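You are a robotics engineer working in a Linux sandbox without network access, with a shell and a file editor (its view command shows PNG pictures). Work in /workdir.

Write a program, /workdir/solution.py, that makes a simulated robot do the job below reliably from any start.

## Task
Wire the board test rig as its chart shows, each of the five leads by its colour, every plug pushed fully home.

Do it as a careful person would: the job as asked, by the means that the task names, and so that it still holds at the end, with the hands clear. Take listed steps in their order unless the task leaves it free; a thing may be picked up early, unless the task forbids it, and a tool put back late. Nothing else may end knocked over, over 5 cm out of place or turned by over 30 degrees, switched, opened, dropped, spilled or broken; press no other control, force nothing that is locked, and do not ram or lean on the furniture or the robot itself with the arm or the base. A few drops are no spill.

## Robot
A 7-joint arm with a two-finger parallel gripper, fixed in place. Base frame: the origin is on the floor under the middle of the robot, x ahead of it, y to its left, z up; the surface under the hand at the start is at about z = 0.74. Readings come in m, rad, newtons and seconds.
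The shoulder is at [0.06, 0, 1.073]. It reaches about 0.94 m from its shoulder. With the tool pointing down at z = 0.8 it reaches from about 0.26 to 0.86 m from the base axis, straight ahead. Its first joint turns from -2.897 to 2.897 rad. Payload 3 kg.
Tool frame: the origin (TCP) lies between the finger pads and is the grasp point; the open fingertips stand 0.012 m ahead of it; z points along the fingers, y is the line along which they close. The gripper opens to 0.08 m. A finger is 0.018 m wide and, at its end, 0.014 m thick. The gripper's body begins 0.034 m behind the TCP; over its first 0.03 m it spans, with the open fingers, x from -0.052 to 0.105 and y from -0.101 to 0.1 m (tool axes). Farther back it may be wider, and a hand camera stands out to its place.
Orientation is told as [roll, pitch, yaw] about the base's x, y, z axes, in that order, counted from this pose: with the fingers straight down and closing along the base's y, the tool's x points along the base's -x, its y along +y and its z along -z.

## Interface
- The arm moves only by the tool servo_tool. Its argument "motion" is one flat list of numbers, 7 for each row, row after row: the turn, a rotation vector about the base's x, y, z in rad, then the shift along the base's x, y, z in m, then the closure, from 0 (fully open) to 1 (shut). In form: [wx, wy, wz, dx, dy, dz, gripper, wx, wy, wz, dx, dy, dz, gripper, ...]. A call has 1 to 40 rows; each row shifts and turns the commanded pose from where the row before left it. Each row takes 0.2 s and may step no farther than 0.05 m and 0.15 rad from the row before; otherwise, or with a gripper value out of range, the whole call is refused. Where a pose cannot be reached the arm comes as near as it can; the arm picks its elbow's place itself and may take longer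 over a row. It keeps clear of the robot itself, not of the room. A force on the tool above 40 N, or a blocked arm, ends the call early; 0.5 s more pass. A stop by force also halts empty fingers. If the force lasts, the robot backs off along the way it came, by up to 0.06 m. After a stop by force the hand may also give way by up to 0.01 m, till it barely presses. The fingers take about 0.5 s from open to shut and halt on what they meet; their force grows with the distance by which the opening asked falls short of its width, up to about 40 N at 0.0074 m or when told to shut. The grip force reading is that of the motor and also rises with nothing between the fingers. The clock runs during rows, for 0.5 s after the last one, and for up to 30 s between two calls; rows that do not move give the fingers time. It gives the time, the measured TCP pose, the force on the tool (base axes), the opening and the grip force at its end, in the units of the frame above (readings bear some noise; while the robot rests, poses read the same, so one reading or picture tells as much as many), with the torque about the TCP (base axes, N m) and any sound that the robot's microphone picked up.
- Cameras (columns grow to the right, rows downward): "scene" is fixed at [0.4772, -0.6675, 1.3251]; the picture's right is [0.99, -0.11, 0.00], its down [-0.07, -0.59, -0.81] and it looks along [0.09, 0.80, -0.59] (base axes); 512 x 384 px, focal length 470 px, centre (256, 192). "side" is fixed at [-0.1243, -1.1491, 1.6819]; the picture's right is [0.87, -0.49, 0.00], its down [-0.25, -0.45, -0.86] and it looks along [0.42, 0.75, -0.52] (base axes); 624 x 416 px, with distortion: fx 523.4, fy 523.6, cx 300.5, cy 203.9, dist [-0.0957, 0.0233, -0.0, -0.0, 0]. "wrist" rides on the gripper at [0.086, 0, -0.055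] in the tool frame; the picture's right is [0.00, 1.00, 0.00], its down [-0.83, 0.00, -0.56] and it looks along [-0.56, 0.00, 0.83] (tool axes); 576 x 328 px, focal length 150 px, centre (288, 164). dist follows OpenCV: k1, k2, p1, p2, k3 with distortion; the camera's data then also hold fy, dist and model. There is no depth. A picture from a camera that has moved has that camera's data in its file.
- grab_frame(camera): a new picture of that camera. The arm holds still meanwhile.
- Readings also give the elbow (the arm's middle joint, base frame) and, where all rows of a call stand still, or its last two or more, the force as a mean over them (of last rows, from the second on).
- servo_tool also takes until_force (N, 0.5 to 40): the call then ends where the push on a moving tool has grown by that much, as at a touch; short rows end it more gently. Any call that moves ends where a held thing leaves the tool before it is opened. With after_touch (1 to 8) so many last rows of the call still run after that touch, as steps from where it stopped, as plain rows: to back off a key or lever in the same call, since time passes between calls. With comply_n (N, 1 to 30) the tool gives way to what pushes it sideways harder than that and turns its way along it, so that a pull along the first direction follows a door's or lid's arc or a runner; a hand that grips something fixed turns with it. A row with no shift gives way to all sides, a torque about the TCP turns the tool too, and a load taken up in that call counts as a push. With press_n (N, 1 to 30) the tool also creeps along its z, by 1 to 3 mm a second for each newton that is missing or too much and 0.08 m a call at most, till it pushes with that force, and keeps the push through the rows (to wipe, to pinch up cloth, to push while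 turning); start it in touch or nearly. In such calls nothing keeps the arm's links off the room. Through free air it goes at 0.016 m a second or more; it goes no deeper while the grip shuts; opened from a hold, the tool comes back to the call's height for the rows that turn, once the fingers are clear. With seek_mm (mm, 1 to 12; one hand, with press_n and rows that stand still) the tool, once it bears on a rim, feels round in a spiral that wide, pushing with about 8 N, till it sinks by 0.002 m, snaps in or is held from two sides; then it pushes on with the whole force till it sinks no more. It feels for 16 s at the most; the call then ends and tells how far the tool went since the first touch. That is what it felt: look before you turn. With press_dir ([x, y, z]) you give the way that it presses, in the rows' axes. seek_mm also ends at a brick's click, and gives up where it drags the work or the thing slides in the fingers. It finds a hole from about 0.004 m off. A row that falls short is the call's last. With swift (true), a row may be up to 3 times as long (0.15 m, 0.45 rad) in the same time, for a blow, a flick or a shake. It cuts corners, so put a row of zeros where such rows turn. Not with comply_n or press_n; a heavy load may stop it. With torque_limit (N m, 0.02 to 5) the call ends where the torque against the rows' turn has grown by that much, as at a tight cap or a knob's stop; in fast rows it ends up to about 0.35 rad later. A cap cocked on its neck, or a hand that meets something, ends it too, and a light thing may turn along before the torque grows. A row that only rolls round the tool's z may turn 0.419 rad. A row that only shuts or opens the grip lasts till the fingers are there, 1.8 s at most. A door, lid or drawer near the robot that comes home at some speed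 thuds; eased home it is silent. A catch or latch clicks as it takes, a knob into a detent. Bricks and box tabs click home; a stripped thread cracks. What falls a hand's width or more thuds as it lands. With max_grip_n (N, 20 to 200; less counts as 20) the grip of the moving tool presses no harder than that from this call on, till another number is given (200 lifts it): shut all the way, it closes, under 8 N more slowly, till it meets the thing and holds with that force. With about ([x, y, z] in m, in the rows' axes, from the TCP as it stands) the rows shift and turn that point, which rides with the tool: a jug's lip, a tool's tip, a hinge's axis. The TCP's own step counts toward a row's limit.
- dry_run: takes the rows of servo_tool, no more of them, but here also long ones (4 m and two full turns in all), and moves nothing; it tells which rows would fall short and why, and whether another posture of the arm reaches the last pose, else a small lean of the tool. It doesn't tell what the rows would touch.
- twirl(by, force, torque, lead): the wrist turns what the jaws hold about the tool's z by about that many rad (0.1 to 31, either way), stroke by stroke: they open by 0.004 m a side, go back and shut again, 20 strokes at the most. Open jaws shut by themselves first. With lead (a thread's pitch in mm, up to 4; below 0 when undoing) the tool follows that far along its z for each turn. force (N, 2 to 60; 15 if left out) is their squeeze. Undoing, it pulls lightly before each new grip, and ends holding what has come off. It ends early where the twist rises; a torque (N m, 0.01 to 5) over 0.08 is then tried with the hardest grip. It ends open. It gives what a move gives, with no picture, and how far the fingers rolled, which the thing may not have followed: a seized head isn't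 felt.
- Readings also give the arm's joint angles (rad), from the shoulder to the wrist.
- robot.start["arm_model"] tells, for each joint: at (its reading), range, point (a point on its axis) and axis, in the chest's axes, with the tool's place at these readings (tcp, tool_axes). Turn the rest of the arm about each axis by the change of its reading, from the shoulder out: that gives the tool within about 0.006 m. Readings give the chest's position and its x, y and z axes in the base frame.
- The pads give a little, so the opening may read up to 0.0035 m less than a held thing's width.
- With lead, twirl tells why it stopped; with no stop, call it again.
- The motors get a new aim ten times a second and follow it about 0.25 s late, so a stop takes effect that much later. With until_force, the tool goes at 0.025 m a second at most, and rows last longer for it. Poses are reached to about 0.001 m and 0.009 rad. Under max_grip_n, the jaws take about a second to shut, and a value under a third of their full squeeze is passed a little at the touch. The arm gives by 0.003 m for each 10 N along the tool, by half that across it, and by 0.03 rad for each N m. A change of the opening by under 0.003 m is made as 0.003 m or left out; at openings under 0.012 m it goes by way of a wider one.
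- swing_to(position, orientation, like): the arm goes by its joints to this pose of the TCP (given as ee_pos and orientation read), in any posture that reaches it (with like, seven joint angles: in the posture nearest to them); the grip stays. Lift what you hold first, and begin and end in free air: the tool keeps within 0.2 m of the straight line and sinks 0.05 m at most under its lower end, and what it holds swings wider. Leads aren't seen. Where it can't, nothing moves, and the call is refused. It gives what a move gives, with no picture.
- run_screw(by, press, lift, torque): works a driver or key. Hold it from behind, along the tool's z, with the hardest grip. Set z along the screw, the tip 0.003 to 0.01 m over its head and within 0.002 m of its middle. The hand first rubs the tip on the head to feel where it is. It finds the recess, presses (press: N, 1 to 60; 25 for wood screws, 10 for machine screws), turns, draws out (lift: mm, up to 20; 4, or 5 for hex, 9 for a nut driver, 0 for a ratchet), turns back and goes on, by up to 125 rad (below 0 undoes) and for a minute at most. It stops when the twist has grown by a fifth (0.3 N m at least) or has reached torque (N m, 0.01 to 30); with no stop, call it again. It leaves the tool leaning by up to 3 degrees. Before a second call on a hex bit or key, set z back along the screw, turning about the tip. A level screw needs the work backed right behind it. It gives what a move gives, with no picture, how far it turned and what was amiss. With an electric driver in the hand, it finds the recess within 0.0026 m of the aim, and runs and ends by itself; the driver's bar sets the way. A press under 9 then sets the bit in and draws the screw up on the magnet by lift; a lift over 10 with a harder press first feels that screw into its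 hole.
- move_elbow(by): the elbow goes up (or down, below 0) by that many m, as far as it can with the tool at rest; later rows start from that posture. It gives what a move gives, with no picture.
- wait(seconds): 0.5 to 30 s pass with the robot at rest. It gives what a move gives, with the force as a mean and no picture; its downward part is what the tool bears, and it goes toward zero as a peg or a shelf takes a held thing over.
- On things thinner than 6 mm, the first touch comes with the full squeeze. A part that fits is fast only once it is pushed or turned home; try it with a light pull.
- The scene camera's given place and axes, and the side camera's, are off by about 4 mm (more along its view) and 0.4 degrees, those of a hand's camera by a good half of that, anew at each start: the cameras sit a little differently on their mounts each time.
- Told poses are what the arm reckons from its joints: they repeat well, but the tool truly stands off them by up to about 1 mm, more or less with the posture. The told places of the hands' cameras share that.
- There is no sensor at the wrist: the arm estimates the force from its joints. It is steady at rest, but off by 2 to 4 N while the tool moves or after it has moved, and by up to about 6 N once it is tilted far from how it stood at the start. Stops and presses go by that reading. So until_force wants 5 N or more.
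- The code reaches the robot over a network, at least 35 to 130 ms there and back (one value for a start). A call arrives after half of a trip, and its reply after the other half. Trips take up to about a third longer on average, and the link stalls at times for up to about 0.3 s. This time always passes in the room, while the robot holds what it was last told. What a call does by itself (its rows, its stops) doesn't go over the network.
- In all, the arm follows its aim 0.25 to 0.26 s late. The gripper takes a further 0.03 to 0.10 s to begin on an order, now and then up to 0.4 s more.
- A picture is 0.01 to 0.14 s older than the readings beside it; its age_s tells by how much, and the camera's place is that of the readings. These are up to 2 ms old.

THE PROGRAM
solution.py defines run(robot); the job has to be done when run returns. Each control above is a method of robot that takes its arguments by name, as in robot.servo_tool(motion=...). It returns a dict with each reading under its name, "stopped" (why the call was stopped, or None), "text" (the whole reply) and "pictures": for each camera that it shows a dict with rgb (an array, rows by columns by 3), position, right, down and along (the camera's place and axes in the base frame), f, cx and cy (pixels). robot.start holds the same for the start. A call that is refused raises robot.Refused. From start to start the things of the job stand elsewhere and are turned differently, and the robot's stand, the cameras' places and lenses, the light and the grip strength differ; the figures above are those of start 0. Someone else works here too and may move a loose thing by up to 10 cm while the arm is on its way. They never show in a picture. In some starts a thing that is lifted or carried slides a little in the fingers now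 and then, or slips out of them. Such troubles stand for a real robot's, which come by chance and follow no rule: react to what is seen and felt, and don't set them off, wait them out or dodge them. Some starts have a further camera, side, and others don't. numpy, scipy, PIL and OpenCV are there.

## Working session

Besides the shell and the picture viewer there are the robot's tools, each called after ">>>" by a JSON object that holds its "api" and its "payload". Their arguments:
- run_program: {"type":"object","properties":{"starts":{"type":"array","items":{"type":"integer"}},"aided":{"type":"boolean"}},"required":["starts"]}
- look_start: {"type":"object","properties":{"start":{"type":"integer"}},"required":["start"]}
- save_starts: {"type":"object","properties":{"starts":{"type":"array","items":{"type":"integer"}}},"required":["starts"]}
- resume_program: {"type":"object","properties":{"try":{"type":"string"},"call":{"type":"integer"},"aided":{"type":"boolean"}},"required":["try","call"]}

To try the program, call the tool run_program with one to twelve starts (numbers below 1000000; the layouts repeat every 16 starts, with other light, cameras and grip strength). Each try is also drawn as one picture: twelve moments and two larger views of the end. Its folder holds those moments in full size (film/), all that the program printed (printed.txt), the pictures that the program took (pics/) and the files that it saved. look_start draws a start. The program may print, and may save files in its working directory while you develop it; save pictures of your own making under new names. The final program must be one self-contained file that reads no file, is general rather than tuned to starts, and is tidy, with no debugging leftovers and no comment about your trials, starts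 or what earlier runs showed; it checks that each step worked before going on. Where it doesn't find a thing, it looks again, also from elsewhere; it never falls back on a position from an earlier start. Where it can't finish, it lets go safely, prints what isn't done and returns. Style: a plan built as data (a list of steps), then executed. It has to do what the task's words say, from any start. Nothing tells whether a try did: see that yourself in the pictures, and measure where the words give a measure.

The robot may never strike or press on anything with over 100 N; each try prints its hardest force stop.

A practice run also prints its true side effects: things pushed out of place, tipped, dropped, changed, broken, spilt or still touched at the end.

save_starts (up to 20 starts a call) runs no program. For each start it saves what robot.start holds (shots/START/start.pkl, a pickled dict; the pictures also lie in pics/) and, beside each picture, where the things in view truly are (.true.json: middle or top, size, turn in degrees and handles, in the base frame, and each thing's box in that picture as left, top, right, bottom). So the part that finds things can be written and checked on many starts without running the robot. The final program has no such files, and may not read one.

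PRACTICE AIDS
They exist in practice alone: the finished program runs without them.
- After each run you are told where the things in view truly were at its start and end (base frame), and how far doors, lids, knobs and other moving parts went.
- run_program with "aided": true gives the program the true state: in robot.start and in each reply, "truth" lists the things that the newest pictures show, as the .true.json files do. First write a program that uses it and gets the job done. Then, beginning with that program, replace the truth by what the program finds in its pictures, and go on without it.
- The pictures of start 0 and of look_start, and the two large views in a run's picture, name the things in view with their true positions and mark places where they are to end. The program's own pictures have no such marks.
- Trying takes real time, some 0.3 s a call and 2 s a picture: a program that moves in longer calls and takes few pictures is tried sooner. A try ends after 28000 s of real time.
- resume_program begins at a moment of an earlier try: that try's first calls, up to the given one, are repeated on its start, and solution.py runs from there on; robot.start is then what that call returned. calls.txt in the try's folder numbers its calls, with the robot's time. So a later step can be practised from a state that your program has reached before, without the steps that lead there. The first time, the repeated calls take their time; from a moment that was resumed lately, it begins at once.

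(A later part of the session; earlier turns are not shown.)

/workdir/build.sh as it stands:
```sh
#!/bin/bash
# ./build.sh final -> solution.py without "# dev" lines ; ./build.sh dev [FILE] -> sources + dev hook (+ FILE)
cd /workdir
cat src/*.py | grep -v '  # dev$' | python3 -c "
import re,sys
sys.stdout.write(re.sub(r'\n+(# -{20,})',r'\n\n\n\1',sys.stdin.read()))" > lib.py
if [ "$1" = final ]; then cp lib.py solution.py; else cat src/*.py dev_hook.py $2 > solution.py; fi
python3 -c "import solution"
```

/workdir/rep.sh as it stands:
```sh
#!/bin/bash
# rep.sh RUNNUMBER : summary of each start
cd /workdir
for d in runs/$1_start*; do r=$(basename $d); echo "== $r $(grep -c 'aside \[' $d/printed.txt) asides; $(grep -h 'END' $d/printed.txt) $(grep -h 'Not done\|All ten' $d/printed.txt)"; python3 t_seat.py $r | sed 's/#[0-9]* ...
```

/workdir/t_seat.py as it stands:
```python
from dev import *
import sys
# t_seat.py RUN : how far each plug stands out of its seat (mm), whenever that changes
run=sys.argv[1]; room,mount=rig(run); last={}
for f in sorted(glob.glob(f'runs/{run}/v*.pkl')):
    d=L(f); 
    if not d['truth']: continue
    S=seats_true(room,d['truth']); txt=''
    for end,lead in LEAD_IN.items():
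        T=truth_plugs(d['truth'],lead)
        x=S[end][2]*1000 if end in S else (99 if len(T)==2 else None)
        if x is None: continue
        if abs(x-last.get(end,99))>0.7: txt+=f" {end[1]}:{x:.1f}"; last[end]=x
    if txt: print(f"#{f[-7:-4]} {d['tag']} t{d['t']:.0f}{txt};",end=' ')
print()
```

>>> {"api": "run_program", "payload": {"starts": [200,201,202,203,204,205]}}

```text
start 200: the program ran to its end; ended at 1928 s after 1635 calls; force stops 1, the hardest at 138 N; side effects: none; picture: runs/045_start200/film.png
truly, at the start (base frame, m): red test lead middle [0.577, 0.175, 0.743]; red banana plug middle [0.529, 0.088, 0.746], turned 163.0 degrees; red banana plug middle [0.569, 0.076, 0.746], turned 163.0 degrees; yellow test lead middle [0.474, -0.109, 0.743]; yellow banana plug middle [0.439, -0.01, 0.746], turned 8.0 degrees; yellow banana plug middle [0.481, -0.004, 0.746], turned 8.0 degrees; black test lead middle [0.623, 0.066, 0.742]; black banana plug middle [0.592, -0.083, 0.746], turned 176.0 degrees; black banana plug middle [0.634, -0.086, 0.746], turned 176.0 degrees; white usb lead middle [0.532, -0.429, 0.742]; white wide usb plug middle [0.523, -0.332, 0.744], turned -7.0 degrees; white small usb plug middle [0.565, -0.338, 0.744], turned -7.0 degrees; blue usb lead middle [0.606, -0.408, 0.742]; blue wide usb plug middle [0.614, -0.307, 0.744], turned -17.0 degrees; blue small usb plug middle [0.655, -0.319, 0.744], turned -17.0 degrees
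truly, at the end (base frame, m): red test lead middle [0.649, 0.1, 0.796]; red banana plug middle [0.684, 0.152, 0.766], turned -90.0 degrees; red banana plug middle [0.683, 0.069, 0.787], turned 90.0 degrees; yellow test lead middle [0.735, -0.014, 0.83]; yellow banana plug middle [0.683, 0.04, 0.787], turned -134.0 degrees; yellow banana plug middle [0.691, -0.072, 0.779], turned 91.0 degrees; black test lead middle [0.654, 0.06, 0.784]; black banana plug middle [0.691, -0.11, 0.779], turned 90.0 degrees; black banana plug middle [0.684, 0.228, 0.766], turned -90.0 degrees; white usb lead middle [0.589, -0.356, 0.747]; white wide usb plug middle [0.673, -0.385, 0.754], turned -90.0 degrees; white small usb plug middle [0.672, -0.307, 0.753], turned -90.0 degrees; blue usb lead middle [0.58, -0.22, 0.747]; blue wide usb plug middle [0.673, -0.263, 0.753], turned -90.0 degrees; blue small usb plug middle [0.662, -0.162, 0.753], turned -90.0 degrees
Trouble in step ('connect', 'red', 0, 1): the fingers did not get down beside the plug
Trouble in step ('inspect', 'meter'): there is no way to the plug
Trouble in step ('inspect', 'meter'): there is no way to the plug
All ten plugs are home.

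start 201: the program ran to its end; ended at 1788 s after 1535 calls; force stops 0; side effects: none; picture: runs/045_start201/film.png
truly, at the start (base frame, m): red test lead middle [0.56, 0.336, 0.744]; red banana plug middle [0.523, 0.244, 0.746], turned 162.0 degrees; red banana plug middle [0.491, 0.281, 0.746], turned 117.0 degrees; yellow test lead middle [0.482, -0.093, 0.743]; yellow banana plug middle [0.482, 0.012, 0.746], turned -11.0 degrees; yellow banana plug middle [0.523, 0.004, 0.746], turned -11.0 degrees; black test lead middle [0.605, 0.245, 0.743]; black banana plug middle [0.581, 0.096, 0.746], turned 174.0 degrees; black banana plug middle [0.623, 0.093, 0.746], turned 179.0 degrees; white usb lead middle [0.51, -0.247, 0.742]; white wide usb plug middle [0.509, -0.15, 0.744], turned -12.0 degrees; white small usb plug middle [0.55, -0.159, 0.744], turned -12.0 degrees; blue usb lead middle [0.655, -0.328, 0.742]; blue wide usb plug middle [0.608, -0.239, 0.744], turned 19.0 degrees; blue small usb plug middle [0.648, -0.226, 0.744], turned 19.0 degrees
truly, at the end (base frame, m): red test lead middle [0.621, 0.204, 0.783]; red banana plug middle [0.684, 0.252, 0.766], turned -89.0 degrees; red banana plug middle [0.683, 0.169, 0.787], turned 94.0 degrees; yellow test lead middle [0.686, 0.06, 0.791]; yellow banana plug middle [0.683, 0.14, 0.787], turned -134.0 degrees; yellow banana plug middle [0.691, 0.028, 0.779], turned 87.0 degrees; black test lead middle [0.633, 0.155, 0.772]; black banana plug middle [0.691, -0.01, 0.779], turned 92.0 degrees; black banana plug middle [0.684, 0.328, 0.766], turned -90.0 degrees; white usb lead middle [0.592, -0.262, 0.747]; white wide usb plug middle [0.673, -0.285, 0.754], turned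 -90.0 degrees; white small usb plug middle [0.672, -0.207, 0.753], turned -90.0 degrees; blue usb lead middle [0.587, -0.129, 0.747]; blue wide usb plug middle [0.673, -0.163, 0.753], turned -90.0 degrees; blue small usb plug middle [0.662, -0.062, 0.753], turned -90.0 degrees
Trouble in step ('connect', 'yellow', 1, 0): the plug did not go in
All ten plugs are home.

start 202: the program ran to its end; ended at 1941 s after 1582 calls; force stops 0; side effects: none; picture: runs/045_start202/film.png
truly, at the start (base frame, m): red test lead middle [0.248, 0.453, 0.743]; red banana plug middle [0.317, 0.38, 0.746], turned -125.0 degrees; red banana plug middle [0.341, 0.415, 0.746], turned -125.0 degrees; yellow test lead middle [0.469, 0.328, 0.744]; yellow banana plug middle [0.412, 0.418, 0.746], turned 5.0 degrees; yellow banana plug middle [0.454, 0.422, 0.746], turned 5.0 degrees; black test lead middle [0.278, 0.632, 0.742]; black banana plug middle [0.386, 0.525, 0.746], turned -127.0 degrees; black banana plug middle [0.411, 0.558, 0.746], turned -127.0 degrees; white usb lead middle [0.568, 0.225, 0.742]; white wide usb plug middle [0.478, 0.262, 0.744], turned 55.0 degrees; white small usb plug middle [0.503, 0.296, 0.744], turned 55.0 degrees; blue usb lead middle [0.622, 0.324, 0.742]; blue wide usb plug middle [0.525, 0.355, 0.744], turned 61.0 degrees; blue small usb plug middle [0.546, 0.391, 0.744], turned 61.0 degrees
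truly, at the end (base frame, m): red test lead middle [0.342, 0.62, 0.776]; red banana plug middle [0.399, 0.638, 0.787], turned 136.0 degrees; red banana plug middle [0.341, 0.697, 0.766], turned -45.0 degrees; yellow test lead middle [0.416, 0.59, 0.807]; yellow banana plug middle [0.419, 0.617, 0.787], turned -179.0 degrees; yellow banana plug middle [0.504, 0.544, 0.779], turned 133.0 degrees; black test lead middle [0.371, 0.587, 0.782]; black banana plug middle [0.287, 0.751, 0.766], turned -45.0 degrees; black banana plug middle [0.531, 0.517, 0.779], turned 135.0 degrees; white usb lead middle [0.624, 0.275, 0.747]; white wide usb plug middle [0.712, 0.309, 0.754], turned -45.0 degrees; white small usb plug middle [0.657, 0.364, 0.753], turned -45.0 degrees; blue usb lead middle [0.538, 0.359, 0.747]; blue wide usb plug middle [0.626, 0.396, 0.753], turned -45.0 degrees; blue small usb plug middle [0.548, 0.46, 0.753], turned -45.0 degrees
Trouble in step ('connect', 'yellow', 1, 0): the plug is no longer where it was
Trouble in step ('connect', 'yellow', 1, 0): the plug did not go in
Trouble in step ('connect', 'yellow', 1, 0): the plug is no longer where it was
All ten plugs are home.

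start 203: the program ran to its end; ended at 2223 s after 1780 calls; force stops 1, the hardest at 40 N; side effects: none; picture: runs/045_start203/film.png
truly, at the start (base frame, m): red test lead middle [0.327, 0.63, 0.743]; red banana plug middle [0.36, 0.535, 0.746], turned -149.0 degrees; red banana plug middle [0.396, 0.557, 0.746], turned -149.0 degrees; yellow test lead middle [0.538, 0.321, 0.743]; yellow banana plug middle [0.482, 0.41, 0.746], turned 21.0 degrees; yellow banana plug middle [0.521, 0.425, 0.746], turned 21.0 degrees; black test lead middle [0.365, 0.615, 0.745]; black banana plug middle [0.476, 0.515, 0.746], turned -123.0 degrees; black banana plug middle [0.499, 0.55, 0.746], turned -123.0 degrees; white usb lead middle [0.646, 0.198, 0.742]; white wide usb plug middle [0.593, 0.279, 0.744], turned 20.0 degrees; white small usb plug middle [0.633, 0.294, 0.744], turned 20.0 degrees; blue usb lead middle [0.676, 0.302, 0.742]; blue wide usb plug middle [0.599, 0.369, 0.744], turned 37.0 degrees; blue small usb plug middle [0.633, 0.394, 0.744], turned 37.0 degrees
truly, at the end (base frame, m): red test lead middle [0.403, 0.619, 0.793]; red banana plug middle [0.469, 0.638, 0.787], turned 136.0 degrees; red banana plug middle [0.411, 0.697, 0.766], turned -45.0 degrees; yellow test lead middle [0.564, 0.613, 0.842]; yellow banana plug middle [0.49, 0.618, 0.787], turned -91.0 degrees; yellow banana plug middle [0.575, 0.544, 0.779], turned 135.0 degrees; black test lead middle [0.434, 0.594, 0.772]; black banana plug middle [0.602, 0.517, 0.779], turned 135.0 degrees; black banana plug middle [0.358, 0.751, 0.766], turned -45.0 degrees; white usb lead middle [0.702, 0.27, 0.746]; white wide usb plug middle [0.783, 0.309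, 0.754], turned -45.0 degrees; white small usb plug middle [0.728, 0.363, 0.752], turned -42.0 degrees; blue usb lead middle [0.616, 0.359, 0.746]; blue wide usb plug middle [0.697, 0.396, 0.753], turned -45.0 degrees; blue small usb plug middle [0.618, 0.46, 0.753], turned -44.0 degrees
Trouble in step ('connect', 'black', 0): the fingers closed on nothing
Trouble in step ('connect', 'black', 0): the fingers did not get down beside the plug
Trouble in step ('connect', 'red', 0, 1): the plug is no longer where it was
Trouble in step ('connect', 'red', 0, 1): the plug is no longer where it was
Trouble in step ('connect', 'red', 0, 1): the plug is no longer where it was
Trouble in step ('connect', 'red', 0, 1): the fingers did not get down beside the plug
Trouble in step ('connect', 'red', 0, 1): the fingers did not get down beside the plug
All ten plugs are home.

start 204: the program ran to its end; ended at 1688 s after 1347 calls; force stops 0; side effects: none; picture: runs/045_start204/film.png
truly, at the start (base frame, m): red test lead middle [0.409, 0.249, 0.743]; red banana plug middle [0.386, 0.152, 0.746], turned 179.0 degrees; red banana plug middle [0.428, 0.151, 0.746], turned 179.0 degrees; yellow test lead middle [0.387, -0.031, 0.743]; yellow banana plug middle [0.385, 0.074, 0.746], turned -10.0 degrees; yellow banana plug middle [0.426, 0.066, 0.746], turned -10.0 degrees; black test lead middle [0.619, 0.289, 0.742]; black banana plug middle [0.557, 0.161, 0.746], turned 145.0 degrees; black banana plug middle [0.591, 0.137, 0.746], turned 145.0 degrees; white usb lead middle [0.599, -0.107, 0.742]; white wide usb plug middle [0.588, -0.01, 0.744], turned -6.0 degrees; white small usb plug middle [0.63, -0.015, 0.744], turned -6.0 degrees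; blue usb lead middle [0.643, -0.294, 0.742]; blue wide usb plug middle [0.611, -0.197, 0.744], turned 6.0 degrees; blue small usb plug middle [0.653, -0.193, 0.744], turned 6.0 degrees
truly, at the end (base frame, m): red test lead middle [0.627, 0.246, 0.783]; red banana plug middle [0.683, 0.219, 0.787], turned 91.0 degrees; red banana plug middle [0.684, 0.302, 0.766], turned -90.0 degrees; yellow test lead middle [0.732, 0.135, 0.841]; yellow banana plug middle [0.683, 0.19, 0.787], turned -136.0 degrees; yellow banana plug middle [0.691, 0.078, 0.779], turned 90.0 degrees; black test lead middle [0.629, 0.199, 0.778]; black banana plug middle [0.684, 0.378, 0.766], turned -90.0 degrees; black banana plug middle [0.691, 0.04, 0.779], turned 90.0 degrees; white usb lead middle [0.59, -0.21, 0.747]; white wide usb plug middle [0.673, -0.235, 0.754], turned -90.0 degrees; white small usb plug middle [0.672, -0.157, 0.753], turned -90.0 degrees; blue usb lead middle [0.58, -0.068, 0.747]; blue wide usb plug middle [0.673, -0.113, 0.753], turned -90.0 degrees; blue small usb plug middle [0.662, -0.012, 0.753], turned -90.0 degrees
All ten plugs are home.

start 205: the program ran to its end; ended at 1471 s after 1251 calls; force stops 0; side effects: none; picture: runs/045_start205/film.png
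truly, at the start (base frame, m): red test lead middle [0.235, 0.513, 0.743]; red banana plug middle [0.295, 0.433, 0.746], turned -131.0 degrees; red banana plug middle [0.322, 0.464, 0.746], turned -131.0 degrees; yellow test lead middle [0.464, 0.331, 0.743]; yellow banana plug middle [0.365, 0.365, 0.746], turned 59.0 degrees; yellow banana plug middle [0.386, 0.401, 0.746], turned 59.0 degrees; black test lead middle [0.387, 0.651, 0.742]; black banana plug middle [0.463, 0.534, 0.746], turned -159.0 degrees; black banana plug middle [0.503, 0.549, 0.746], turned -160.0 degrees; white usb lead middle [0.597, 0.248, 0.742]; white wide usb plug middle [0.543, 0.329, 0.744], turned 21.0 degrees; white small usb plug middle [0.582, 0.343, 0.744], turned 21.0 degrees; blue usb lead middle [0.738, 0.279, 0.742]; blue wide usb plug middle [0.648, 0.326, 0.744], turned 50.0 degrees; blue small usb plug middle [0.676, 0.358, 0.744], turned 50.0 degrees
truly, at the end (base frame, m): red test lead middle [0.371, 0.653, 0.789]; red banana plug middle [0.434, 0.673, 0.787], turned 135.0 degrees; red banana plug middle [0.376, 0.733, 0.766], turned -45.0 degrees; yellow test lead middle [0.529, 0.651, 0.836]; yellow banana plug middle [0.455, 0.653, 0.787], turned -90.0 degrees; yellow banana plug middle [0.54, 0.579, 0.779], turned 135.0 degrees; black test lead middle [0.416, 0.62, 0.774]; black banana plug middle [0.566, 0.553, 0.779], turned 133.0 degrees; black banana plug middle [0.322, 0.786, 0.766], turned -45.0 degrees; white usb lead middle [0.665, 0.308, 0.748]; white wide usb plug middle [0.748, 0.345, 0.754], turned -45.0 degrees; white small usb plug middle [0.692, 0.4, 0.753], turned -45.0 degrees; blue usb lead middle [0.578, 0.394, 0.747]; blue wide usb plug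 middle [0.661, 0.431, 0.753], turned -45.0 degrees; blue small usb plug middle [0.583, 0.495, 0.753], turned -45.0 degrees
All ten plugs are home.
```

```bash
cd /workdir && ls runs/045_start200 | head; grep -n -i "stop" runs/045_start200/calls.txt | grep -v "as much as" | cut -c1-400 | head; tail -3 runs/045_start200/calls.txt | cut -c1-300; cat pv.py; cat mkres.py
```

```text
calls.txt
film
film.png
pics
printed.txt
solution.py
1633 1921.2 s dry_run
1634 1925.2 s servo_tool
1635 1927.5 s swing_to
# pv.py RUN list [a b] | pv.py RUN cols n...   (pictures of a try of the final build)
import sys,glob,json,cv2,numpy as np,math
run=sys.argv[1]
T={int(l.split()[0]):float(l.split()[1]) for l in open(f'runs/{run}/calls.txt') if l[0].isdigit()}
ks=sorted(int(f.split('/')[-1].split('_')[0]) for f in glob.glob(f'runs/{run}/pics/*_wrist.png'))
if sys.argv[2]=='list':
    a,b=(int(sys.argv[3]),int(sys.argv[4])) if len(sys.argv)>3 else (0,10**9)
    last=None
    for k in ks:
        if a<=k<=b:
            j=json.load(open(f'runs/{run}/pics/{k:03d}_wrist.json'))
            p=j['position']; r=j['right']
            if last is not None and k-last>12: print()
            print(f"{k}({T.get(k,0):.0f}s z{p[2]:.2f} y{math.degrees(math.atan2(r[1],r[0]))-90:.0f})",end=' '); last=k
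else:
    cols=int(sys.argv[2]); ims=[]
    for k in sys.argv[3:]:
        im=cv2.imread(f'runs/{run}/pics/{int(k):03d}_wrist.png')[:290].copy(); cv2.putText(im,k,(3,18),0,0.6,(0,255,0),2); ims.append(im)
    while len(ims)%cols: ims.append(ims[0]*0)
    cv2.imwrite('v/m.png',np.vstack([np.hstack(ims[i:i+cols]) for i in range(0,len(ims),cols)]))
# mkres.py RUN : prints code that rebuilds a Wiring with that run's rig (for resume_program experiments)
import sys
from tools import *
pl,mount=L(f'runs/{sys.argv[1]}/rig.pkl')
print("def make_job(robot):\n    robot=_Spy(robot); job=robot.w=Wiring(robot)")
print("    job.room=Room({"+", ".join(f"{n!r}:Placement(np.array({p[0].tolist()}),{float(p[1])})" for n,p in pl.items())+"})")
print(f"    job.arm.mount=np.array({mount.tolist()})")
print("    job.eyes=Eyes(job.arm,job.room); job.planner=Planner(job.arm,job.room,job.eyes)")
print("    _pk.dump(({n:(p.foot,p.yaw) for n,p in job.room.placements.items()},job.arm.mount),open('rig.pkl','wb'))")
print("    return job")
```

View /workdir/runs/045_start200/film.png

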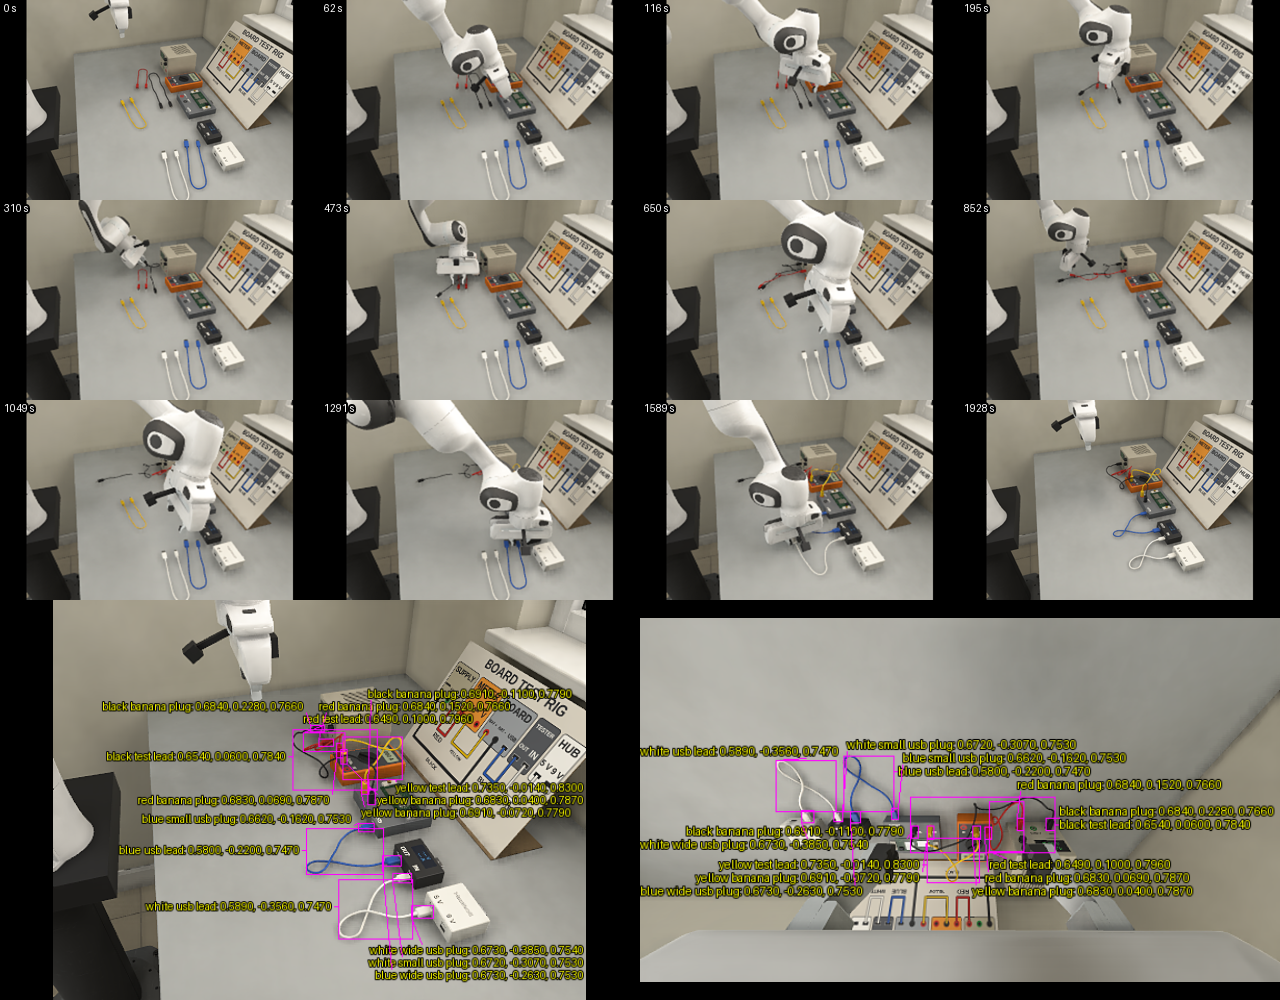

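```bash
cd /workdir && head -3 runs/045_start200/calls.txt; python3 - <<'E'
L=[l.split() for l in open('runs/045_start200/calls.txt') if l[0].isdigit()]
for i,l in enumerate(L):
    if l[3]=='swing_to': print(l)
E
python3 pv.py 045_start200 list | cut -c1-700; cat runs/045_start200/pics/$(ls runs/045_start200/pics | head -1)
```

```text
1 1.6 s servo_tool
2 2.3 s servo_tool
3 2.4 s grab_frame
['127', '160.1', 's', 'swing_to']
['430', '522.0', 's', 'swing_to']
['526', '636.4', 's', 'swing_to']
['1017', '1215.7', 's', 'swing_to']
['1428', '1677.4', 's', 'swing_to']
['1616', '1902.5', 's', 'swing_to']
['1635', '1927.5', 's', 'swing_to']
0(0s z1.07 y-0) 3(2s z1.15 y20) 8(6s z1.03 y-0) 12(10s z1.03 y-1) 17(19s z0.85 y-22) 21(24s z0.85 y22) 26(28s z0.89 y-22) 30(35s z0.89 y22) 35(42s z0.93 y-210) 40(46s z0.85 y0) 44(49s z0.88 y-22) 49(62s z0.88 y22) 54(66s z0.90 y-210) 59(70s z0.85 y0) 63(74s z0.84 y-22) 68(77s z0.84 y22) 72(81s z0.84 y-22) 77(88s z0.84 y22) 81(92s z0.84 y-22) 86(96s z0.84 y22) 91(100s z1.00 y-0) 95(106s z1.00 y-0) 100(110s z1.00 y-0) 104(116s z1.00 y-0) 109(121s z0.92 y-45) 114(126s z0.97 y-0) 118(130s z0.92 y45) 124(149s z0.85 y87) 
152(187s z1.00 y-0) 156(191s z1.00 y-0) 160(196s z1.00 y-0) 165(203s z1.00 y-0) 170(210s z0.92 y-45) 174(214s z0.94 y-0) 178(217s z0.92 y44) 183(221s z0.92 y-45) 187(234s z0.94 y-1) 191(240s z0.92 y45) 
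219(273s z1.00 y-0) 224(277s z1.00 y-0) 228(281s z1.00 y-0) 232(287s z1.00 y-0) 237(291s z0.92 y-46) 241(296s z0.94 y-0) 245(299s z0.92 y44) 250(313s z0.92 y-45) 254(316s z0.94 y-0) 258(319s z0.92 y44) 265(325s z0.90 y-20) 
313(380s z1.00 y-0) 317(385s z1.00 y-0) 321(388s z1.00 y-0) 325(402s z1.00 y-0) 329(408s z0.92 y-45) 334(412s z0.94 y-0) 338(415s z0.92 y45) 343(421s z0.85 y82) 
367(446s z1.00 y-1) 371(452s z1.00 y-1) 375(457s z1.00 y-1) 379(461s z1.00 y-1) 384(466s z0.92 y-46) 388(471s z0.94 y-1) 392(474s z0.92 y44) 396(479s z1.00 y-1) 400(483s z1.00 y-1) 404(492s z1.00 y-1) 409(496s z1.00 y-1) 413(499s z0.92 y-46) 417(502s z0.94 y-1) 421(506s z0.92 y44) 427(512s z0.90 y73) 
476(581s z1.00 y-0) 480(586s z1.00 y-0) 484(590s z1.00 y-0) 488(593s z1.00 y-0) 492(597s z0.92 y-45) 496(605s z0.94 y-0) 500(609s z0.92 y45) 506(615s z0.85 y77) 
524(631s z1.00 y-0) 528(640s z1.00 y-0) 532(643s z1.00 y-0) 536(646s z1.00 y-0) 540(650s z0.92 y-45) 544(659s z0.95 y-0) 548(662s z0.92 y45) 554(667s z0.87 y48) 
575(695s z1.00 y-0) 579(700s z1.00 y-0) 583(703s z1.00 y-0) 588(707s z1.00 y-0) 592(713s z0.92 y-45) 596(719s z0.95 y-1) 600(723s z0.92 y45) 
626(756s z1.00 y-0) 630(759s z1.00 y-0) 634(763s z1.00 y-0) 638(766s z1.00 y-0) 642(775s z0.92 y-45) 647(779s z0.95 y-0) 651(784s z0.92 y45) 
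674(814s z1.00 y-0) 678(818s z1.00 y-0) 683(821s z1.00 y-0) 687(825s z1.00 y-0) 691(831s z0.92 y-45) 695(838s z0.95 y-1) 699(842s z0.92 y45) 704(847s z0.87 y-6) 
728(884s z1.00 y-0) 732(887s z1.00 y-0) 736(891s z1.00 y-0) 740(894s z1.00 y-0) 744(903s z0.92 y-45) 748(907s z0.95 y-0) 752(911s z0.92 y45) 758(917s z0.83 y-216) 
780(948s z1.00 y-0) 784(951s z1.00 y-0) 788(954s z1.00 y-0) 792(958s z1.00 y-0) 797(962s z0.92 y-45) 801(966s z0.95 y-0) 805(970s z0.92 y45) 811(977s z0.90 y-6) 
891(1063s z1.00 y-0) 895(1071s z1.00 y-0) 899(1074s z1.00 y-0) 903(1079s z1.00 y-0) 907(1093s z0.92 y-45) 911(1096s z0.95 y-0) 915(1099s z0.92 y45) 919(1102s z1.00 y-0) 923(1105s z1.00 y-0) 927(1110s z1.00 y-0) 931(1113s z1.00 y-0) 936(1119s z0.92 y-45) 940(1123s z0.95 y-0) 944(1127s z0.92 y45) 950(1134s z0.90 y-82) 
995(1189s z1.00 y-0) 999(1192s z1.00 y-0) 1003(1195s z1.00 y-0) 1007(1199s z1.00 y-0) 1011(1202s z0.93 y-45) 1015(1206s z0.95 y-0) 1019(1219s z0.93 y45) 1025(1223s z0.90 y-30) 
1078(1283s z1.00 y0) 1082(1286s z1.00 y0) 1087(1291s z1.00 y0) 1091(1302s z1.00 y0) 1095(1306s z0.92 y-45) 1099(1311s z0.94 y-0) 1103(1315s z0.92 y45) 1107(1318s z1.00 y-0) 1111(1326s z1.00 y-0) 1115(1331s z1.00 y-0) 1119(1335s z1.00 y-0) 1123(1340s z0.92 y-45) 1127(1345s z0.98 y-0) 1131(1349s z0.92 y45) 1137(1354s z0.85 y73) 
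1157(1377s z1.00 y-0) 1161(1380s z1.00 y-0) 1165(1383s z1.00 y-0) 1169(1387s z1.00 y-0) 1173(1390s z0.92 y-45) 1177(1394s z0.97 y-0) 1181(1398s z0.92 y45) 1185(1402s z0.92 y-45) 1189(1405s z0.95 y-0) 1193(1409s z0.92 y45) 1199(1420s z0.85 y50) 
1241(1465s z1.00 y-0) 1245(1469s z1.00 y-0) 1249(1475s z1.00 y-0) 1253(1478s z1.00 y-0) 1257(1482s z0.92 y-45) 1261(1485s z0.94 y-1) 1265(1495s z0.92 y45) 1272(1502s z0.85 y-243) 
1311(1542s z1.00 y-0) 1315(1546s z1.00 y-0) 1319(1549s z1.00 y-0) 1323(1553s z1.00 y-0) 1327(1556s z0.92 y-45) 1331(1562s z0.94 y-0) 1335(1568s z0.92 y45) 1342(1575s z0.85 y78) 
1380(1619s z1.00 y-0) 1384(1624s z1.00 y-0) 1388(1629s z1.00 y-0) 1392(1634s z1.00 y-0) 1396(1638s z0.92 y-45) 1400(1643s z0.94 y-0) 1404(1648s z0.92 y45) 1410(1654s z0.85 y-265) 
1449(1699s z0.91 y-30) 1453(1703s z0.91 y29) 1457(1706s z0.91 y-30) 1461(1712s z0.91 y29) 1465(1719s z0.91 y-30) 1469(1723s z0.91 y30) 1473(1728s z0.86 y-30) 1477(1732s z0.86 y30) 1481(1735s z0.87 y-30) 1485(1740s z0.87 y30) 1496(1775s z0.87 y-30) 1500(1778s z0.87 y30) 1504(1781s z0.95 y-30) 1508(1784s z0.95 y30) 1512(1788s z1.00 y-0) 1516(1792s z1.00 y-0) 1520(1795s z1.00 y-0) 1524(1799s z1.00 y-0) 1528(1800s z0.92 y-45) 1532(1800s z0.95 y-0) 1536(1803s z0.92 y45) 1542(1813s z0.90 y14) 
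1590(1870s z0.88 y-30) 1600(1879s z0.91 y-31) 1604(1883s z0.91 y30) 1608(1887s z0.91 y-30) 1612(1891s z0.91 y29) 1616(1902s z0.86 y-30) 1620(1908s z0.86 y29) 1624(1912s z0.86 y-0) 
1643(0s z0.87 y-30) 1648(0s z0.87 y30) 1652(0s z0.87 y-0) 
1686(0s z0.87 y-30) 1690(0s z0.87 y30) 1694(0s z0.95 y-30) 1698(0s z0.95 y30) 
{"position": [0.3572, -0.7899, 1.3769], "right": [0.9507, -0.3101, 0.0], "down": [-0.194, -0.5947, -0.7802], "along": [0.242, 0.7418, -0.6255], "f": 434.6, "cx": 256.0, "cy": 192.0, "age_s": 0.134}
```

```bash
cd /workdir && python3 - <<'E'
import glob,json,math
L=[l.split() for l in open('runs/045_start200/calls.txt') if l[0].isdigit()]
ks=sorted(int(f.split('/')[-1].split('_')[0]) for f in glob.glob('runs/045_start200/pics/*_wrist.png'))[1:]
g=[l for l in L if l[3]=='grab_frame']
print(len(ks),len(g))
m={int(l[0]):k for l,k in zip(g,ks)}
t0=0;out=[]
for l in L:
    n,t=int(l[0]),float(l[1]); d=t-t0; t0=t
    c=l[3][0] if l[3]!='swing_to' else 'SWING'
    if c=='g':
        j=json.load(open(f'runs/045_start200/pics/{m[n]:03d}_wrist.json')); out.append((n,f"[{n}:p{m[n]} z{j['position'][2]:.2f}]"))
    elif c=='d': out.append((n,'d'))
    else: out.append((n,f"{d:.1f}" if c=='s' else c))
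for a,b in ((112,150),(405,435),(478,530),(1395,1440),(1530,1635)):
    print(' '.join(x for n,x in out if a<=n<=b),'\n')
E
```

```text
235 235
0.8 1.5 0.8 0.9 0.8 0.7 1.2 d 13.4 1.5 1.1 1.4 1.4 d 5.7 SWING d 3.0 0.7 [131:p152 z1.00] d 2.5 0.8 [135:p156 z1.00] d 2.6 0.7 [139:p160 z1.00] d 2.6 0.7 [143:p165 z1.00] d 4.7 0.8 [147:p170 z0.92] d 3.0 0.7 

0.8 0.7 0.8 0.8 0.7 0.8 0.7 0.9 0.8 0.8 0.8 0.7 1.4 0.7 1.4 0.7 0.8 0.7 0.8 0.8 1.3 1.4 1.3 d 8.6 SWING d 3.0 0.8 [434:p476 z1.00] d 

4.6 0.8 [480:p524 z1.00] d 2.6 0.7 [484:p528 z1.00] d 2.5 0.8 [488:p532 z1.00] d 2.6 0.7 [492:p536 z1.00] d 5.1 0.8 [496:p540 z0.92] d 3.0 0.7 [500:p544 z0.95] d 2.9 0.8 [504:p548 z0.92] d d 2.5 0.8 [509:p554 z0.87] 1.0 1.1 0.8 0.7 0.8 0.8 1.0 0.8 0.7 0.8 0.7 1.2 d 2.1 d 4.4 SWING d 3.0 0.7 [530:p575 z1.00] 

d 3.8 0.8 [1398:p1461 z0.91] d 3.8 0.7 [1402:p1465 z0.91] d 3.7 0.8 [1406:p1469 z0.91] d 4.1 0.8 [1410:p1473 z0.86] d 3.8 0.8 [1414:p1477 z0.86] d 3.6 0.7 [1418:p1481 z0.87] d 3.5 0.8 [1422:p1485 z0.87] 1.3 d 2.2 d 3.6 SWING d 3.8 0.7 [1432:p1496 z0.87] d 3.3 0.8 [1436:p1500 z0.87] d 3.7 0.8 [1440:p1504 z0.95] 

d d d 2.4 0.7 [1535:p1600 z0.91] d 3.8 0.7 [1539:p1604 z0.91] d 3.8 0.8 [1543:p1608 z0.91] d 3.8 1.0 [1547:p1612 z0.91] d 4.2 0.7 [1551:p1616 z0.86] d 3.8 0.7 [1555:p1620 z0.86] d 2.8 0.7 [1559:p1624 z0.86] d 2.6 3.3 1.2 0.7 2.1 0.8 0.7 0.8 0.8 0.7 0.8 1.3 2.1 1.4 d 2.8 0.7 [1578:p1643 z0.87] d 3.4 0.7 [1582:p1648 z0.87] d 2.4 0.7 [1586:p1652 z0.87] d 3.4 3.3 1.2 0.7 1.2 0.7 0.8 0.7 0.8 0.8 0.7 0.8 1.8 0.7 1.4 0.7 0.8 0.7 0.8 0.8 1.3 1.4 1.3 1.4 d 2.2 d 4.2 SWING d 4.2 0.7 [1620:p1686 z0.87] d 3.3 0.8 [1624:p1690 z0.87] d 3.8 0.7 [1628:p1694 z0.95] d 3.4 0.7 [1632:p1698 z0.95] d 4.0 SWING 
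```

```bash
cd /workdir && ./build.sh dev
```

```text
(no output)
```

>>> {"api": "run_program", "payload": {"starts": [200,203], "aided": true}}

```text
start 200: the program ran to its end; ended at 1578 s after 1353 calls; force stops 1, the hardest at 40 N; side effects: none; picture: runs/046_start200/film.png
truly, at the start (base frame, m): red test lead middle [0.577, 0.175, 0.743]; red banana plug middle [0.529, 0.088, 0.746], turned 163.0 degrees; red banana plug middle [0.569, 0.076, 0.746], turned 163.0 degrees; yellow test lead middle [0.474, -0.109, 0.743]; yellow banana plug middle [0.439, -0.01, 0.746], turned 8.0 degrees; yellow banana plug middle [0.481, -0.004, 0.746], turned 8.0 degrees; black test lead middle [0.623, 0.066, 0.742]; black banana plug middle [0.592, -0.083, 0.746], turned 176.0 degrees; black banana plug middle [0.634, -0.086, 0.746], turned 176.0 degrees; white usb lead middle [0.532, -0.429, 0.742]; white wide usb plug middle [0.523, -0.332, 0.744], turned -7.0 degrees; white small usb plug middle [0.565, -0.338, 0.744], turned -7.0 degrees; blue usb lead middle [0.606, -0.408, 0.742]; blue wide usb plug middle [0.614, -0.307, 0.744], turned -17.0 degrees; blue small usb plug middle [0.655, -0.319, 0.744], turned -17.0 degrees
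truly, at the end (base frame, m): red test lead middle [0.623, 0.101, 0.793]; red banana plug middle [0.683, 0.069, 0.787], turned 92.0 degrees; red banana plug middle [0.684, 0.152, 0.766], turned -90.0 degrees; yellow test lead middle [0.732, -0.016, 0.841]; yellow banana plug middle [0.683, 0.04, 0.787], turned -134.0 degrees; yellow banana plug middle [0.691, -0.072, 0.779], turned 91.0 degrees; black test lead middle [0.645, 0.051, 0.774]; black banana plug middle [0.684, 0.228, 0.766], turned -90.0 degrees; black banana plug middle [0.691, -0.11, 0.779], turned 91.0 degrees; white usb lead middle [0.591, -0.36, 0.747]; white wide usb plug middle [0.673, -0.385, 0.754], turned -90.0 degrees; white small usb plug middle [0.672, -0.307, 0.753], turned -90.0 degrees; blue usb lead middle [0.579, -0.22, 0.747]; blue wide usb plug middle [0.672, -0.263, 0.753], turned -90.0 degrees; blue small usb plug middle [0.662, -0.162, 0.753], turned -90.0 degrees
                                                                                                                                                                                                                                                                                                                                                                                                                                                                                                                                                                                                                                                                                                                                                                                                                                                                                                                                                                                                                                                                                                                                                                                                                                                                                                                                                                                                                                                                                       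                                                                                                                                                                                                                                                                                                                                                                                                                                                                                                                                                                                                                                                                                                                                                                                                                                                                                                                                                                                                                                                                                                           .

start 203: the program ran to its end; ended at 2022 s after 1617 calls; force stops 0; side effects: none; picture: runs/046_start203/film.png
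truly, at the start (base frame, m): red test lead middle [0.327, 0.63, 0.743]; red banana plug middle [0.36, 0.535, 0.746], turned -149.0 degrees; red banana plug middle [0.396, 0.557, 0.746], turned -149.0 degrees; yellow test lead middle [0.538, 0.321, 0.743]; yellow banana plug middle [0.482, 0.41, 0.746], turned 21.0 degrees; yellow banana plug middle [0.521, 0.425, 0.746], turned 21.0 degrees; black test lead middle [0.365, 0.615, 0.745]; black banana plug middle [0.476, 0.515, 0.746], turned -123.0 degrees; black banana plug middle [0.499, 0.55, 0.746], turned -123.0 degrees; white usb lead middle [0.646, 0.198, 0.742]; white wide usb plug middle [0.593, 0.279, 0.744], turned 20.0 degrees; white small usb plug middle [0.633, 0.294, 0.744], turned 20.0 degrees; blue usb lead middle [0.676, 0.302, 0.742]; blue wide usb plug middle [0.599, 0.369, 0.744], turned 37.0 degrees; blue small usb plug middle [0.633, 0.394, 0.744], turned 37.0 degrees
truly, at the end (base frame, m): red test lead middle [0.445, 0.617, 0.777]; red banana plug middle [0.412, 0.697, 0.766], turned 116.0 degrees; red banana plug middle [0.47, 0.638, 0.787], turned 45.0 degrees; yellow test lead middle [0.565, 0.613, 0.839]; yellow banana plug middle [0.491, 0.617, 0.79], turned -91.0 degrees; yellow banana plug middle [0.575, 0.543, 0.779], turned 135.0 degrees; black test lead middle [0.428, 0.591, 0.77]; black banana plug middle [0.602, 0.517, 0.779], turned 135.0 degrees; black banana plug middle [0.358, 0.751, 0.766], turned -45.0 degrees; white usb lead middle [0.7, 0.272, 0.747]; white wide usb plug middle [0.783, 0.309, 0.754], turned -45.0 degrees; white small usb plug middle [0.728, 0.364, 0.753], turned -44.0 degrees; blue usb lead middle [0.614, 0.359, 0.746]; blue wide usb plug middle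 [0.697, 0.395, 0.753], turned -45.0 degrees; blue small usb plug middle [0.618, 0.46, 0.753], turned -45.0 degrees
                                                                                                                                                                                                                                                                                                                                                                                                                                                                                                                                                                                                                                                                                                                                                                                                                                                                                                                                                                                                                                                                                                                                                                                                                                                                                                                                                                                                                                                                                                                                                                                                                                                                                                                                                                                                                                                                                                                                                                                                                                                                                                                                                                                                                                                                                                                                                                            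                                                                                                                                                                                                                      .
```

```bash
cd /workdir && ./rep.sh 046; grep -n -B8 -A8 "stop\]" runs/046_start200/printed.txt | cut -c1-220; echo ------; awk '/^inspect hub/,0' runs/046_start203/printed.txt | cut -c1-220
```

```text
== 046_start200 5 asides; END 1577.6  All ten plugs are home.
t425 -:0.2; t545 +:-0.0; t635 A:-0.6; t759 BAT+:-0.2; t856 COM:-0.6; t1017 OUT:-0.0; t1068 OUT:1.0; t1092 USB:-0.1; t1224 IN:-0.2; t1365 5V:-0.4; t1520 BAT-:-0.2; 
Trouble in step ('connect', 'blue', 0, 1): the fingers did not get down beside the plug
    [stop] 1327.8 stopped in row 11: the force on the tool passed its limit at [0.3, 0.3, 1.5] [0.4866, -0.2615, 0.752]
== 046_start203 6 asides; END 2021.7  All ten plugs are home.
t470 -:0.5; t948 +:1.0; t1009 +:0.3; t1041 A:-0.6; t1165 BAT+:-0.4; t1264 COM:1.4; t1378 USB:-0.0; t1467 OUT:0.9; t1544 IN:-0.3; t1694 5V:0.6; t1780 COM:2.4; t1890 BAT-:-0.4; 
Trouble in step ('connect', 'black', 0): the fingers did not get down beside the plug
Trouble in step ('connect', 'black', 0): the fingers did not get down beside the plug
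Trouble in step ('connect', 'red', 0, 1): the fingers did not get down beside the plug
    [short] [-2.107  -1.2051 49.3826] [ 0.7  1.3 -0.8] [0.527, 1.283, -0.335, 0.476, 0.211, 1.497, -0.867] clock: 1893.2
Trouble in step ('inspect', 'hub'): the arm fell short of its goal
    [short] [-2.007  -1.2051 49.6826] [ 3.6  1.1 -0.7] [0.518, 1.274, -0.302, 0.489, 0.18, 1.492, -0.862] clock: 1914.4
Trouble in step ('inspect', 'hub'): the arm fell short of its goal
    look yellow n2 0.77 out 2.0
    look yellow n3 0.77 out 2.0
137-    shift grasp wide 0.0 skew 0.0 cov 0.0 0 180 [-21.     0.     9.05]
138-    hover 0.84 wide [-158, -291, 4] y95 d0 r0 #167 true-est [-0.4, -0.1, -0.0] yaw -1 dip 0
139-    touch 0.1
140-    grip 0.015 30.2
141-    aside [-180. -300.    4.] 30
142-    find 0.90 wide [-180, -300, 4] y119 d0 r0 #174 true-est [-0.2, -0.1, -0.0] yaw -1 dip 0
143-      try True 0 0
144-    hover 0.87 wide [-180, -300, 4] y119 d0 r0 #175 true-est [-0.2, -0.1, -0.0] yaw -1 dip 0
145:    [stop] 1327.8 stopped in row 11: the force on the tool passed its limit at [0.3, 0.3, 1.5] [0.4866, -0.2615, 0.752]
146-    touch 0.1
147-    grip 0.015 29.8
148-    in hand 0.015 5V sw -0 wide [-17, -427, 13] y-0 d0 r0 #176 true-est [-0.9, 0.9, 0.8] yaw 0 dip 0
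149-    push 10.4:0 7.9:3 6.4:6 4.9:12 1.5:10 -0.3:15 -0.4:22 | side [-0.3 -0. ] [6. 5.]
150-    push -0.0:8 -0.2:17 -0.4:27 | side [-0.6  0.3] [7. 8.]
151-inspect hub 1361.8
152-    look white n2 0.89 out 1.0
153-inspect tester 1370.1
------
inspect hub 1689.6
    look white n2 0.88 out 1.5
inspect tester 1700.0
    look blue n2 0.94 out 1.0
    look white n2 0.87 out 1.5
inspect board 1710.1
    look blue n2 0.93 out 0.5
    look yellow n2 0.88 out 0.0
inspect meter 1731.2
    look red n2 0.86 out 0.5
    look yellow n2 0.82 out 0.5
    push 0.0:3 -0.1:8 0.1:13 0.0:18 -0.1:23 -0.3:26 -1.1:26 -1.2:26 -3.8:23 -3.8:25 -4.2:26 | side [-0.2 -1.1] [4. 5.]
    push -0.0:6 -0.1:10 -0.2:15 -0.3:20 -0.4:23 -0.8:26 | side [-0.2 -0.4] [3. 8.]
inspect supply 1775.6
    look black n2 0.81 out -0.5
    look red n2 0.97 out -0.5
connect_last black 1785.3
    find 0.90 banana [-128, 58, 6] y-52 d0 r0 #224 true-est [-0.8, 0.5, 0.3] yaw -1 dip 0
      try True 0 0
    hover 0.87 banana [-128, 58, 6] y-52 d0 r0 #225 true-est [-0.8, 0.5, 0.3] yaw -1 dip 0
    touch 0.4
    grip 0.0115 22.9
    in hand 0.0115 BAT- sw -0 banana [23, -150, 71] y-180 d90 r0 #226 true-est [0.8, -1.5, 1.5] yaw 1 dip 89
    push 13.6:1 12.5:4 10.4:5 6.5:5 5.8:7 5.0:11 3.7:14 -0.4:13 -0.4:18 -0.4:21 | side [-0.1 -1.1] [-3.  4.]
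    push 0.0:5 -0.1:9 -0.1:14 -0.2:19 -0.3:23 -0.4:26 -0.4:27 | side [-0.1 -0.3] [-0.  7.]
inspect hub 1884.4
    [short] [-2.107  -1.2051 49.3826] [ 0.7  1.3 -0.8] [0.527, 1.283, -0.335, 0.476, 0.211, 1.497, -0.867] clock: 1893.2
Trouble in step ('inspect', 'hub'): the arm fell short of its goal
inspect hub 1903.7
    [short] [-2.007  -1.2051 49.6826] [ 3.6  1.1 -0.7] [0.518, 1.274, -0.302, 0.489, 0.18, 1.492, -0.862] clock: 1914.4
Trouble in step ('inspect', 'hub'): the arm fell short of its goal
inspect hub 1924.8
    look white n2 0.88 out 1.0
inspect tester 1936.9
    look blue n2 0.94 out 1.0
    look white n2 0.86 out 0.5
inspect board 1947.0
    look blue n2 0.92 out 1.0
    look yellow n2 0.89 out 0.0
    look black n2 0.71 out -0.5
inspect meter 1967.8
    look yellow n2 0.77 out 2.0
    look red n2 0.87 out -1.5
    look yellow n3 0.77 out 2.0
    push -0.2:5 -0.3:10 -1.2:15 -1.5:19 -1.6:25 -1.8:27 | side [ 0.1 -0.1] [-4.  5.]
inspect supply 2002.1
    look black n2 0.83 out 0.5
    look red n2 0.96 out 0.0
stand_clear 2012.8
All ten plugs are home.
END 2021.7 
.                                                                                                                                                                                                                           
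```

```bash
cd /workdir && for f in runs/0[2-4]*_start*/printed.txt; do grep -H -B1 -A1 "passed its limit\|blocked" $f | grep -v "^--" | sed 's/runs\///; s/\/printed.txt//' | cut -c1-170 | tr '\n' '|' | sed 's/|[0-9]*_start[0-9]*[-:] */ | /g'; echo; done | grep . | cut -c1-420 | tail -30; echo; cat runs/0[3-4]*_start*/printed.txt | grep -c "touch"
```

```text
022_start10-    hover 0.95 wide [-225, -185, 4] y112 d0 r0 #90 true-est [-0.2, -0.6, -1.2] yaw -1 dip 0 | [stop] 672.1 stopped in row 10: the force on the tool passed its limit at [0.3, 0.4, 0.8] [0.3805, 0.3158, 0.7531] | touch 0.0|
023_start35-    hover 0.81 small [-140, -307, 4] y87 d0 r0 #88 true-est [0.4, 0.7, 0.3] yaw -1 dip 0 | [stop] 639.1 stopped in row 2: the force on the tool passed its limit at  [-0.3, -3.4, 3.2] [0.5265, -0.2281, 0.7616] | grip 0.008 0.0|
024_start51-    hover 0.86 banana [-84, -189, 5] y-80 d0 r0 #26 true-est [1.5, 0.1, 0.8] yaw -0 dip 0 | [stop] 135.8 stopped in row 11: the force on the tool passed its limit at [0.0, -1.0, 0.8] [0.5819, -0.0988, 0.752] | touch 0.4|
025_start73-    [stop] 1548.4 stopped in row 2: the force on the tool changed by as much a [7.6, -3.1, 3.5] [0.5588, 0.2361, 0.7653] | [stop] 1555.9 stopped in row 6: the force on the tool passed its limit at  [7.8, 0.3, -9.0] [0.5666, 0.2301, 0.886] | [stop] 1557.3 stopped in row 3: the force on the tool changed by as much a [7.1, 0.4, -10.7] [0.5694, 0.2279, 0.8892]|
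027_start75-Trouble in step ('connect', 'black', 0, 1): the fingers closed on nothing | [stop] 1698.7 stopped in row 6: the force on the tool passed its limit at  [0.9, -0.6, 3.8] [0.4333, 0.5887, 0.9163] | [short] [-0.6 -1.8 -6.8] [ 1.4  1.8 -1.3] [0.276, -0.318, -0.279, 2.559, -0.099, 0.902, 0.073] clock: 1706.9|
035_start120-    hover 0.95 small [-120, -238, 4] y116 d0 r0 #149 true-est [1.1, 0.3, 0.4] yaw 1 dip 0 | [stop] 1187.4 stopped in row 9: the force on the tool passed its limit at  [2.6, -0.4, 1.4] [0.5466, -0.2008, 0.7527] | touch 0.8|
037_start134-    touch 0.4 | [stop] 544.3 stopped in row 1: the force on the tool passed its limit at  [0.8, -0.5, -2.0] [0.2977, 0.6505, 0.7531] | grip 0.0027 26.7|
038_start142-    hover 0.91 wide [-216, -372, 4] y139 d0 r0 #182 true-est [-0.2, 0.0, 0.1] yaw -1 dip 0 | [stop] 1360.6 stopped in row 9: the force on the tool passed its limit at  [-1.4, 0.5, -1.0] [0.5551, 0.1535, 0.7523] | touch 0.5|
039_start142-start true [-43.8  -0.6   2.1] yaw 0.0 dip 2.0 F [-0.8 -1.7 -0.1] tool [-65.    0.   10.6] 0.0113 | [stop] 1816.6 stopped in row 18: the force on the tool passed its limit at [4.3, -2.2, -2.0] [0.2905, 0.6791, 0.7841] | Traceback (most recent call last): | raise Trouble(self.stopped or "the arm fell short of its goal") | <run_path>.Trouble: stopped in row 18: the force on the tool passed its limit at 57 
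041_start137-    touch 0.1 | [stop] 1320.3 stopped in row 2: the force on the tool passed its limit at  [-0.3, 0.8, 1.2] [0.4185, -0.2776, 0.7525] | grip 0.0183 0.1|
042_start153-    hover 0.94 banana [-149, 87, 8] y-148 d6 r0 #59 true-est [0.6, 0.6, -0.5] yaw -1 dip 5 | [stop] 390.5 stopped in row 13: the force on the tool passed its limit at [2.5, 2.1, -0.7] [0.5149, 0.2265, 0.7526] | touch 0.0|
046_start200-    hover 0.87 wide [-180, -300, 4] y119 d0 r0 #175 true-est [-0.2, -0.1, -0.0] yaw -1 dip 0 | [stop] 1327.8 stopped in row 11: the force on the tool passed its limit at [0.3, 0.3, 1.5] [0.4866, -0.2615, 0.752] | touch 0.1|

676
```

```bash
cd /workdir && cat > probe.py <<'E'
def run(robot):
    print(robot.start['text'][:700])
E
cp probe.py solution.py
```

```text
(no output)
```

>>> {"api": "resume_program", "payload": {"try": "045_start200", "call": 800}}

```text
start 200: the program ran to its end; ended at 964 s after 0 calls; force stops 1, the hardest at 138 N; side effects: rig red lead b is still touched; rig red lead is still touched; picture: runs/047_start200/film.png
truly, at the start (base frame, m): red test lead middle [0.577, 0.175, 0.743]; red banana plug middle [0.529, 0.088, 0.746], turned 163.0 degrees; red banana plug middle [0.569, 0.076, 0.746], turned 163.0 degrees; yellow test lead middle [0.474, -0.109, 0.743]; yellow banana plug middle [0.439, -0.01, 0.746], turned 8.0 degrees; yellow banana plug middle [0.481, -0.004, 0.746], turned 8.0 degrees; black test lead middle [0.623, 0.066, 0.742]; black banana plug middle [0.592, -0.083, 0.746], turned 176.0 degrees; black banana plug middle [0.634, -0.086, 0.746], turned 176.0 degrees; white usb lead middle [0.532, -0.429, 0.742]; white wide usb plug middle [0.523, -0.332, 0.744], turned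 -7.0 degrees; white small usb plug middle [0.565, -0.338, 0.744], turned -7.0 degrees; blue usb lead middle [0.606, -0.408, 0.742]; blue wide usb plug middle [0.614, -0.307, 0.744], turned -17.0 degrees; blue small usb plug middle [0.655, -0.319, 0.744], turned -17.0 degrees
truly, at the end (base frame, m): red test lead middle [0.648, 0.102, 0.8]; red banana plug middle [0.684, 0.152, 0.766], turned -90.0 degrees; red banana plug middle [0.684, 0.069, 0.792], turned 88.0 degrees; yellow test lead middle [0.474, -0.109, 0.743]; yellow banana plug middle [0.439, -0.01, 0.746], turned 8.0 degrees; yellow banana plug middle [0.481, -0.004, 0.746], turned 8.0 degrees; black test lead middle [0.563, 0.212, 0.747]; black banana plug middle [0.366, 0.191, 0.746], turned 104.0 degrees; black banana plug middle [0.684, 0.228, 0.766], turned -90.0 degrees; white usb lead middle [0.532, -0.429, 0.742]; white wide usb plug middle [0.523, -0.332, 0.744], turned -7.0 degrees; white small usb plug middle [0.565, -0.338, 0.744], turned -7.0 degrees; blue usb lead middle [0.606, -0.408, 0.742]; blue wide usb plug middle [0.614, -0.307, 0.744], turned -17.0 degrees; blue small usb plug middle [0.655, -0.319, 0.744], turned -17.0 degrees
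clock: 964.5
ee_pos: [0.6753, 0.0688, 0.8033]
orientation: [-0.007, -0.738, 0.009]
force: [0.7, 0.3, -1.6]
moment: [0.1, 0.21, -0.04]
opening: 0.0115
grip_force: 30.3
joint angles: [0.403, 0.724, -0.288, 2.265, -0.031, -0.55, 0.284]
elbow: [0.316, 0.084, 1.2572]
joints allow a turn about the tool's z of: [2.269, -4.363]
chest position: [0.0001, 0.0, 1.073]
chest axes: [[1.0, 0.0, 0.0], [0.0, 1.0, 0.0], [0.0, 0.0, 1.0]]
stops so far: 1, the hardest at 138 N
```

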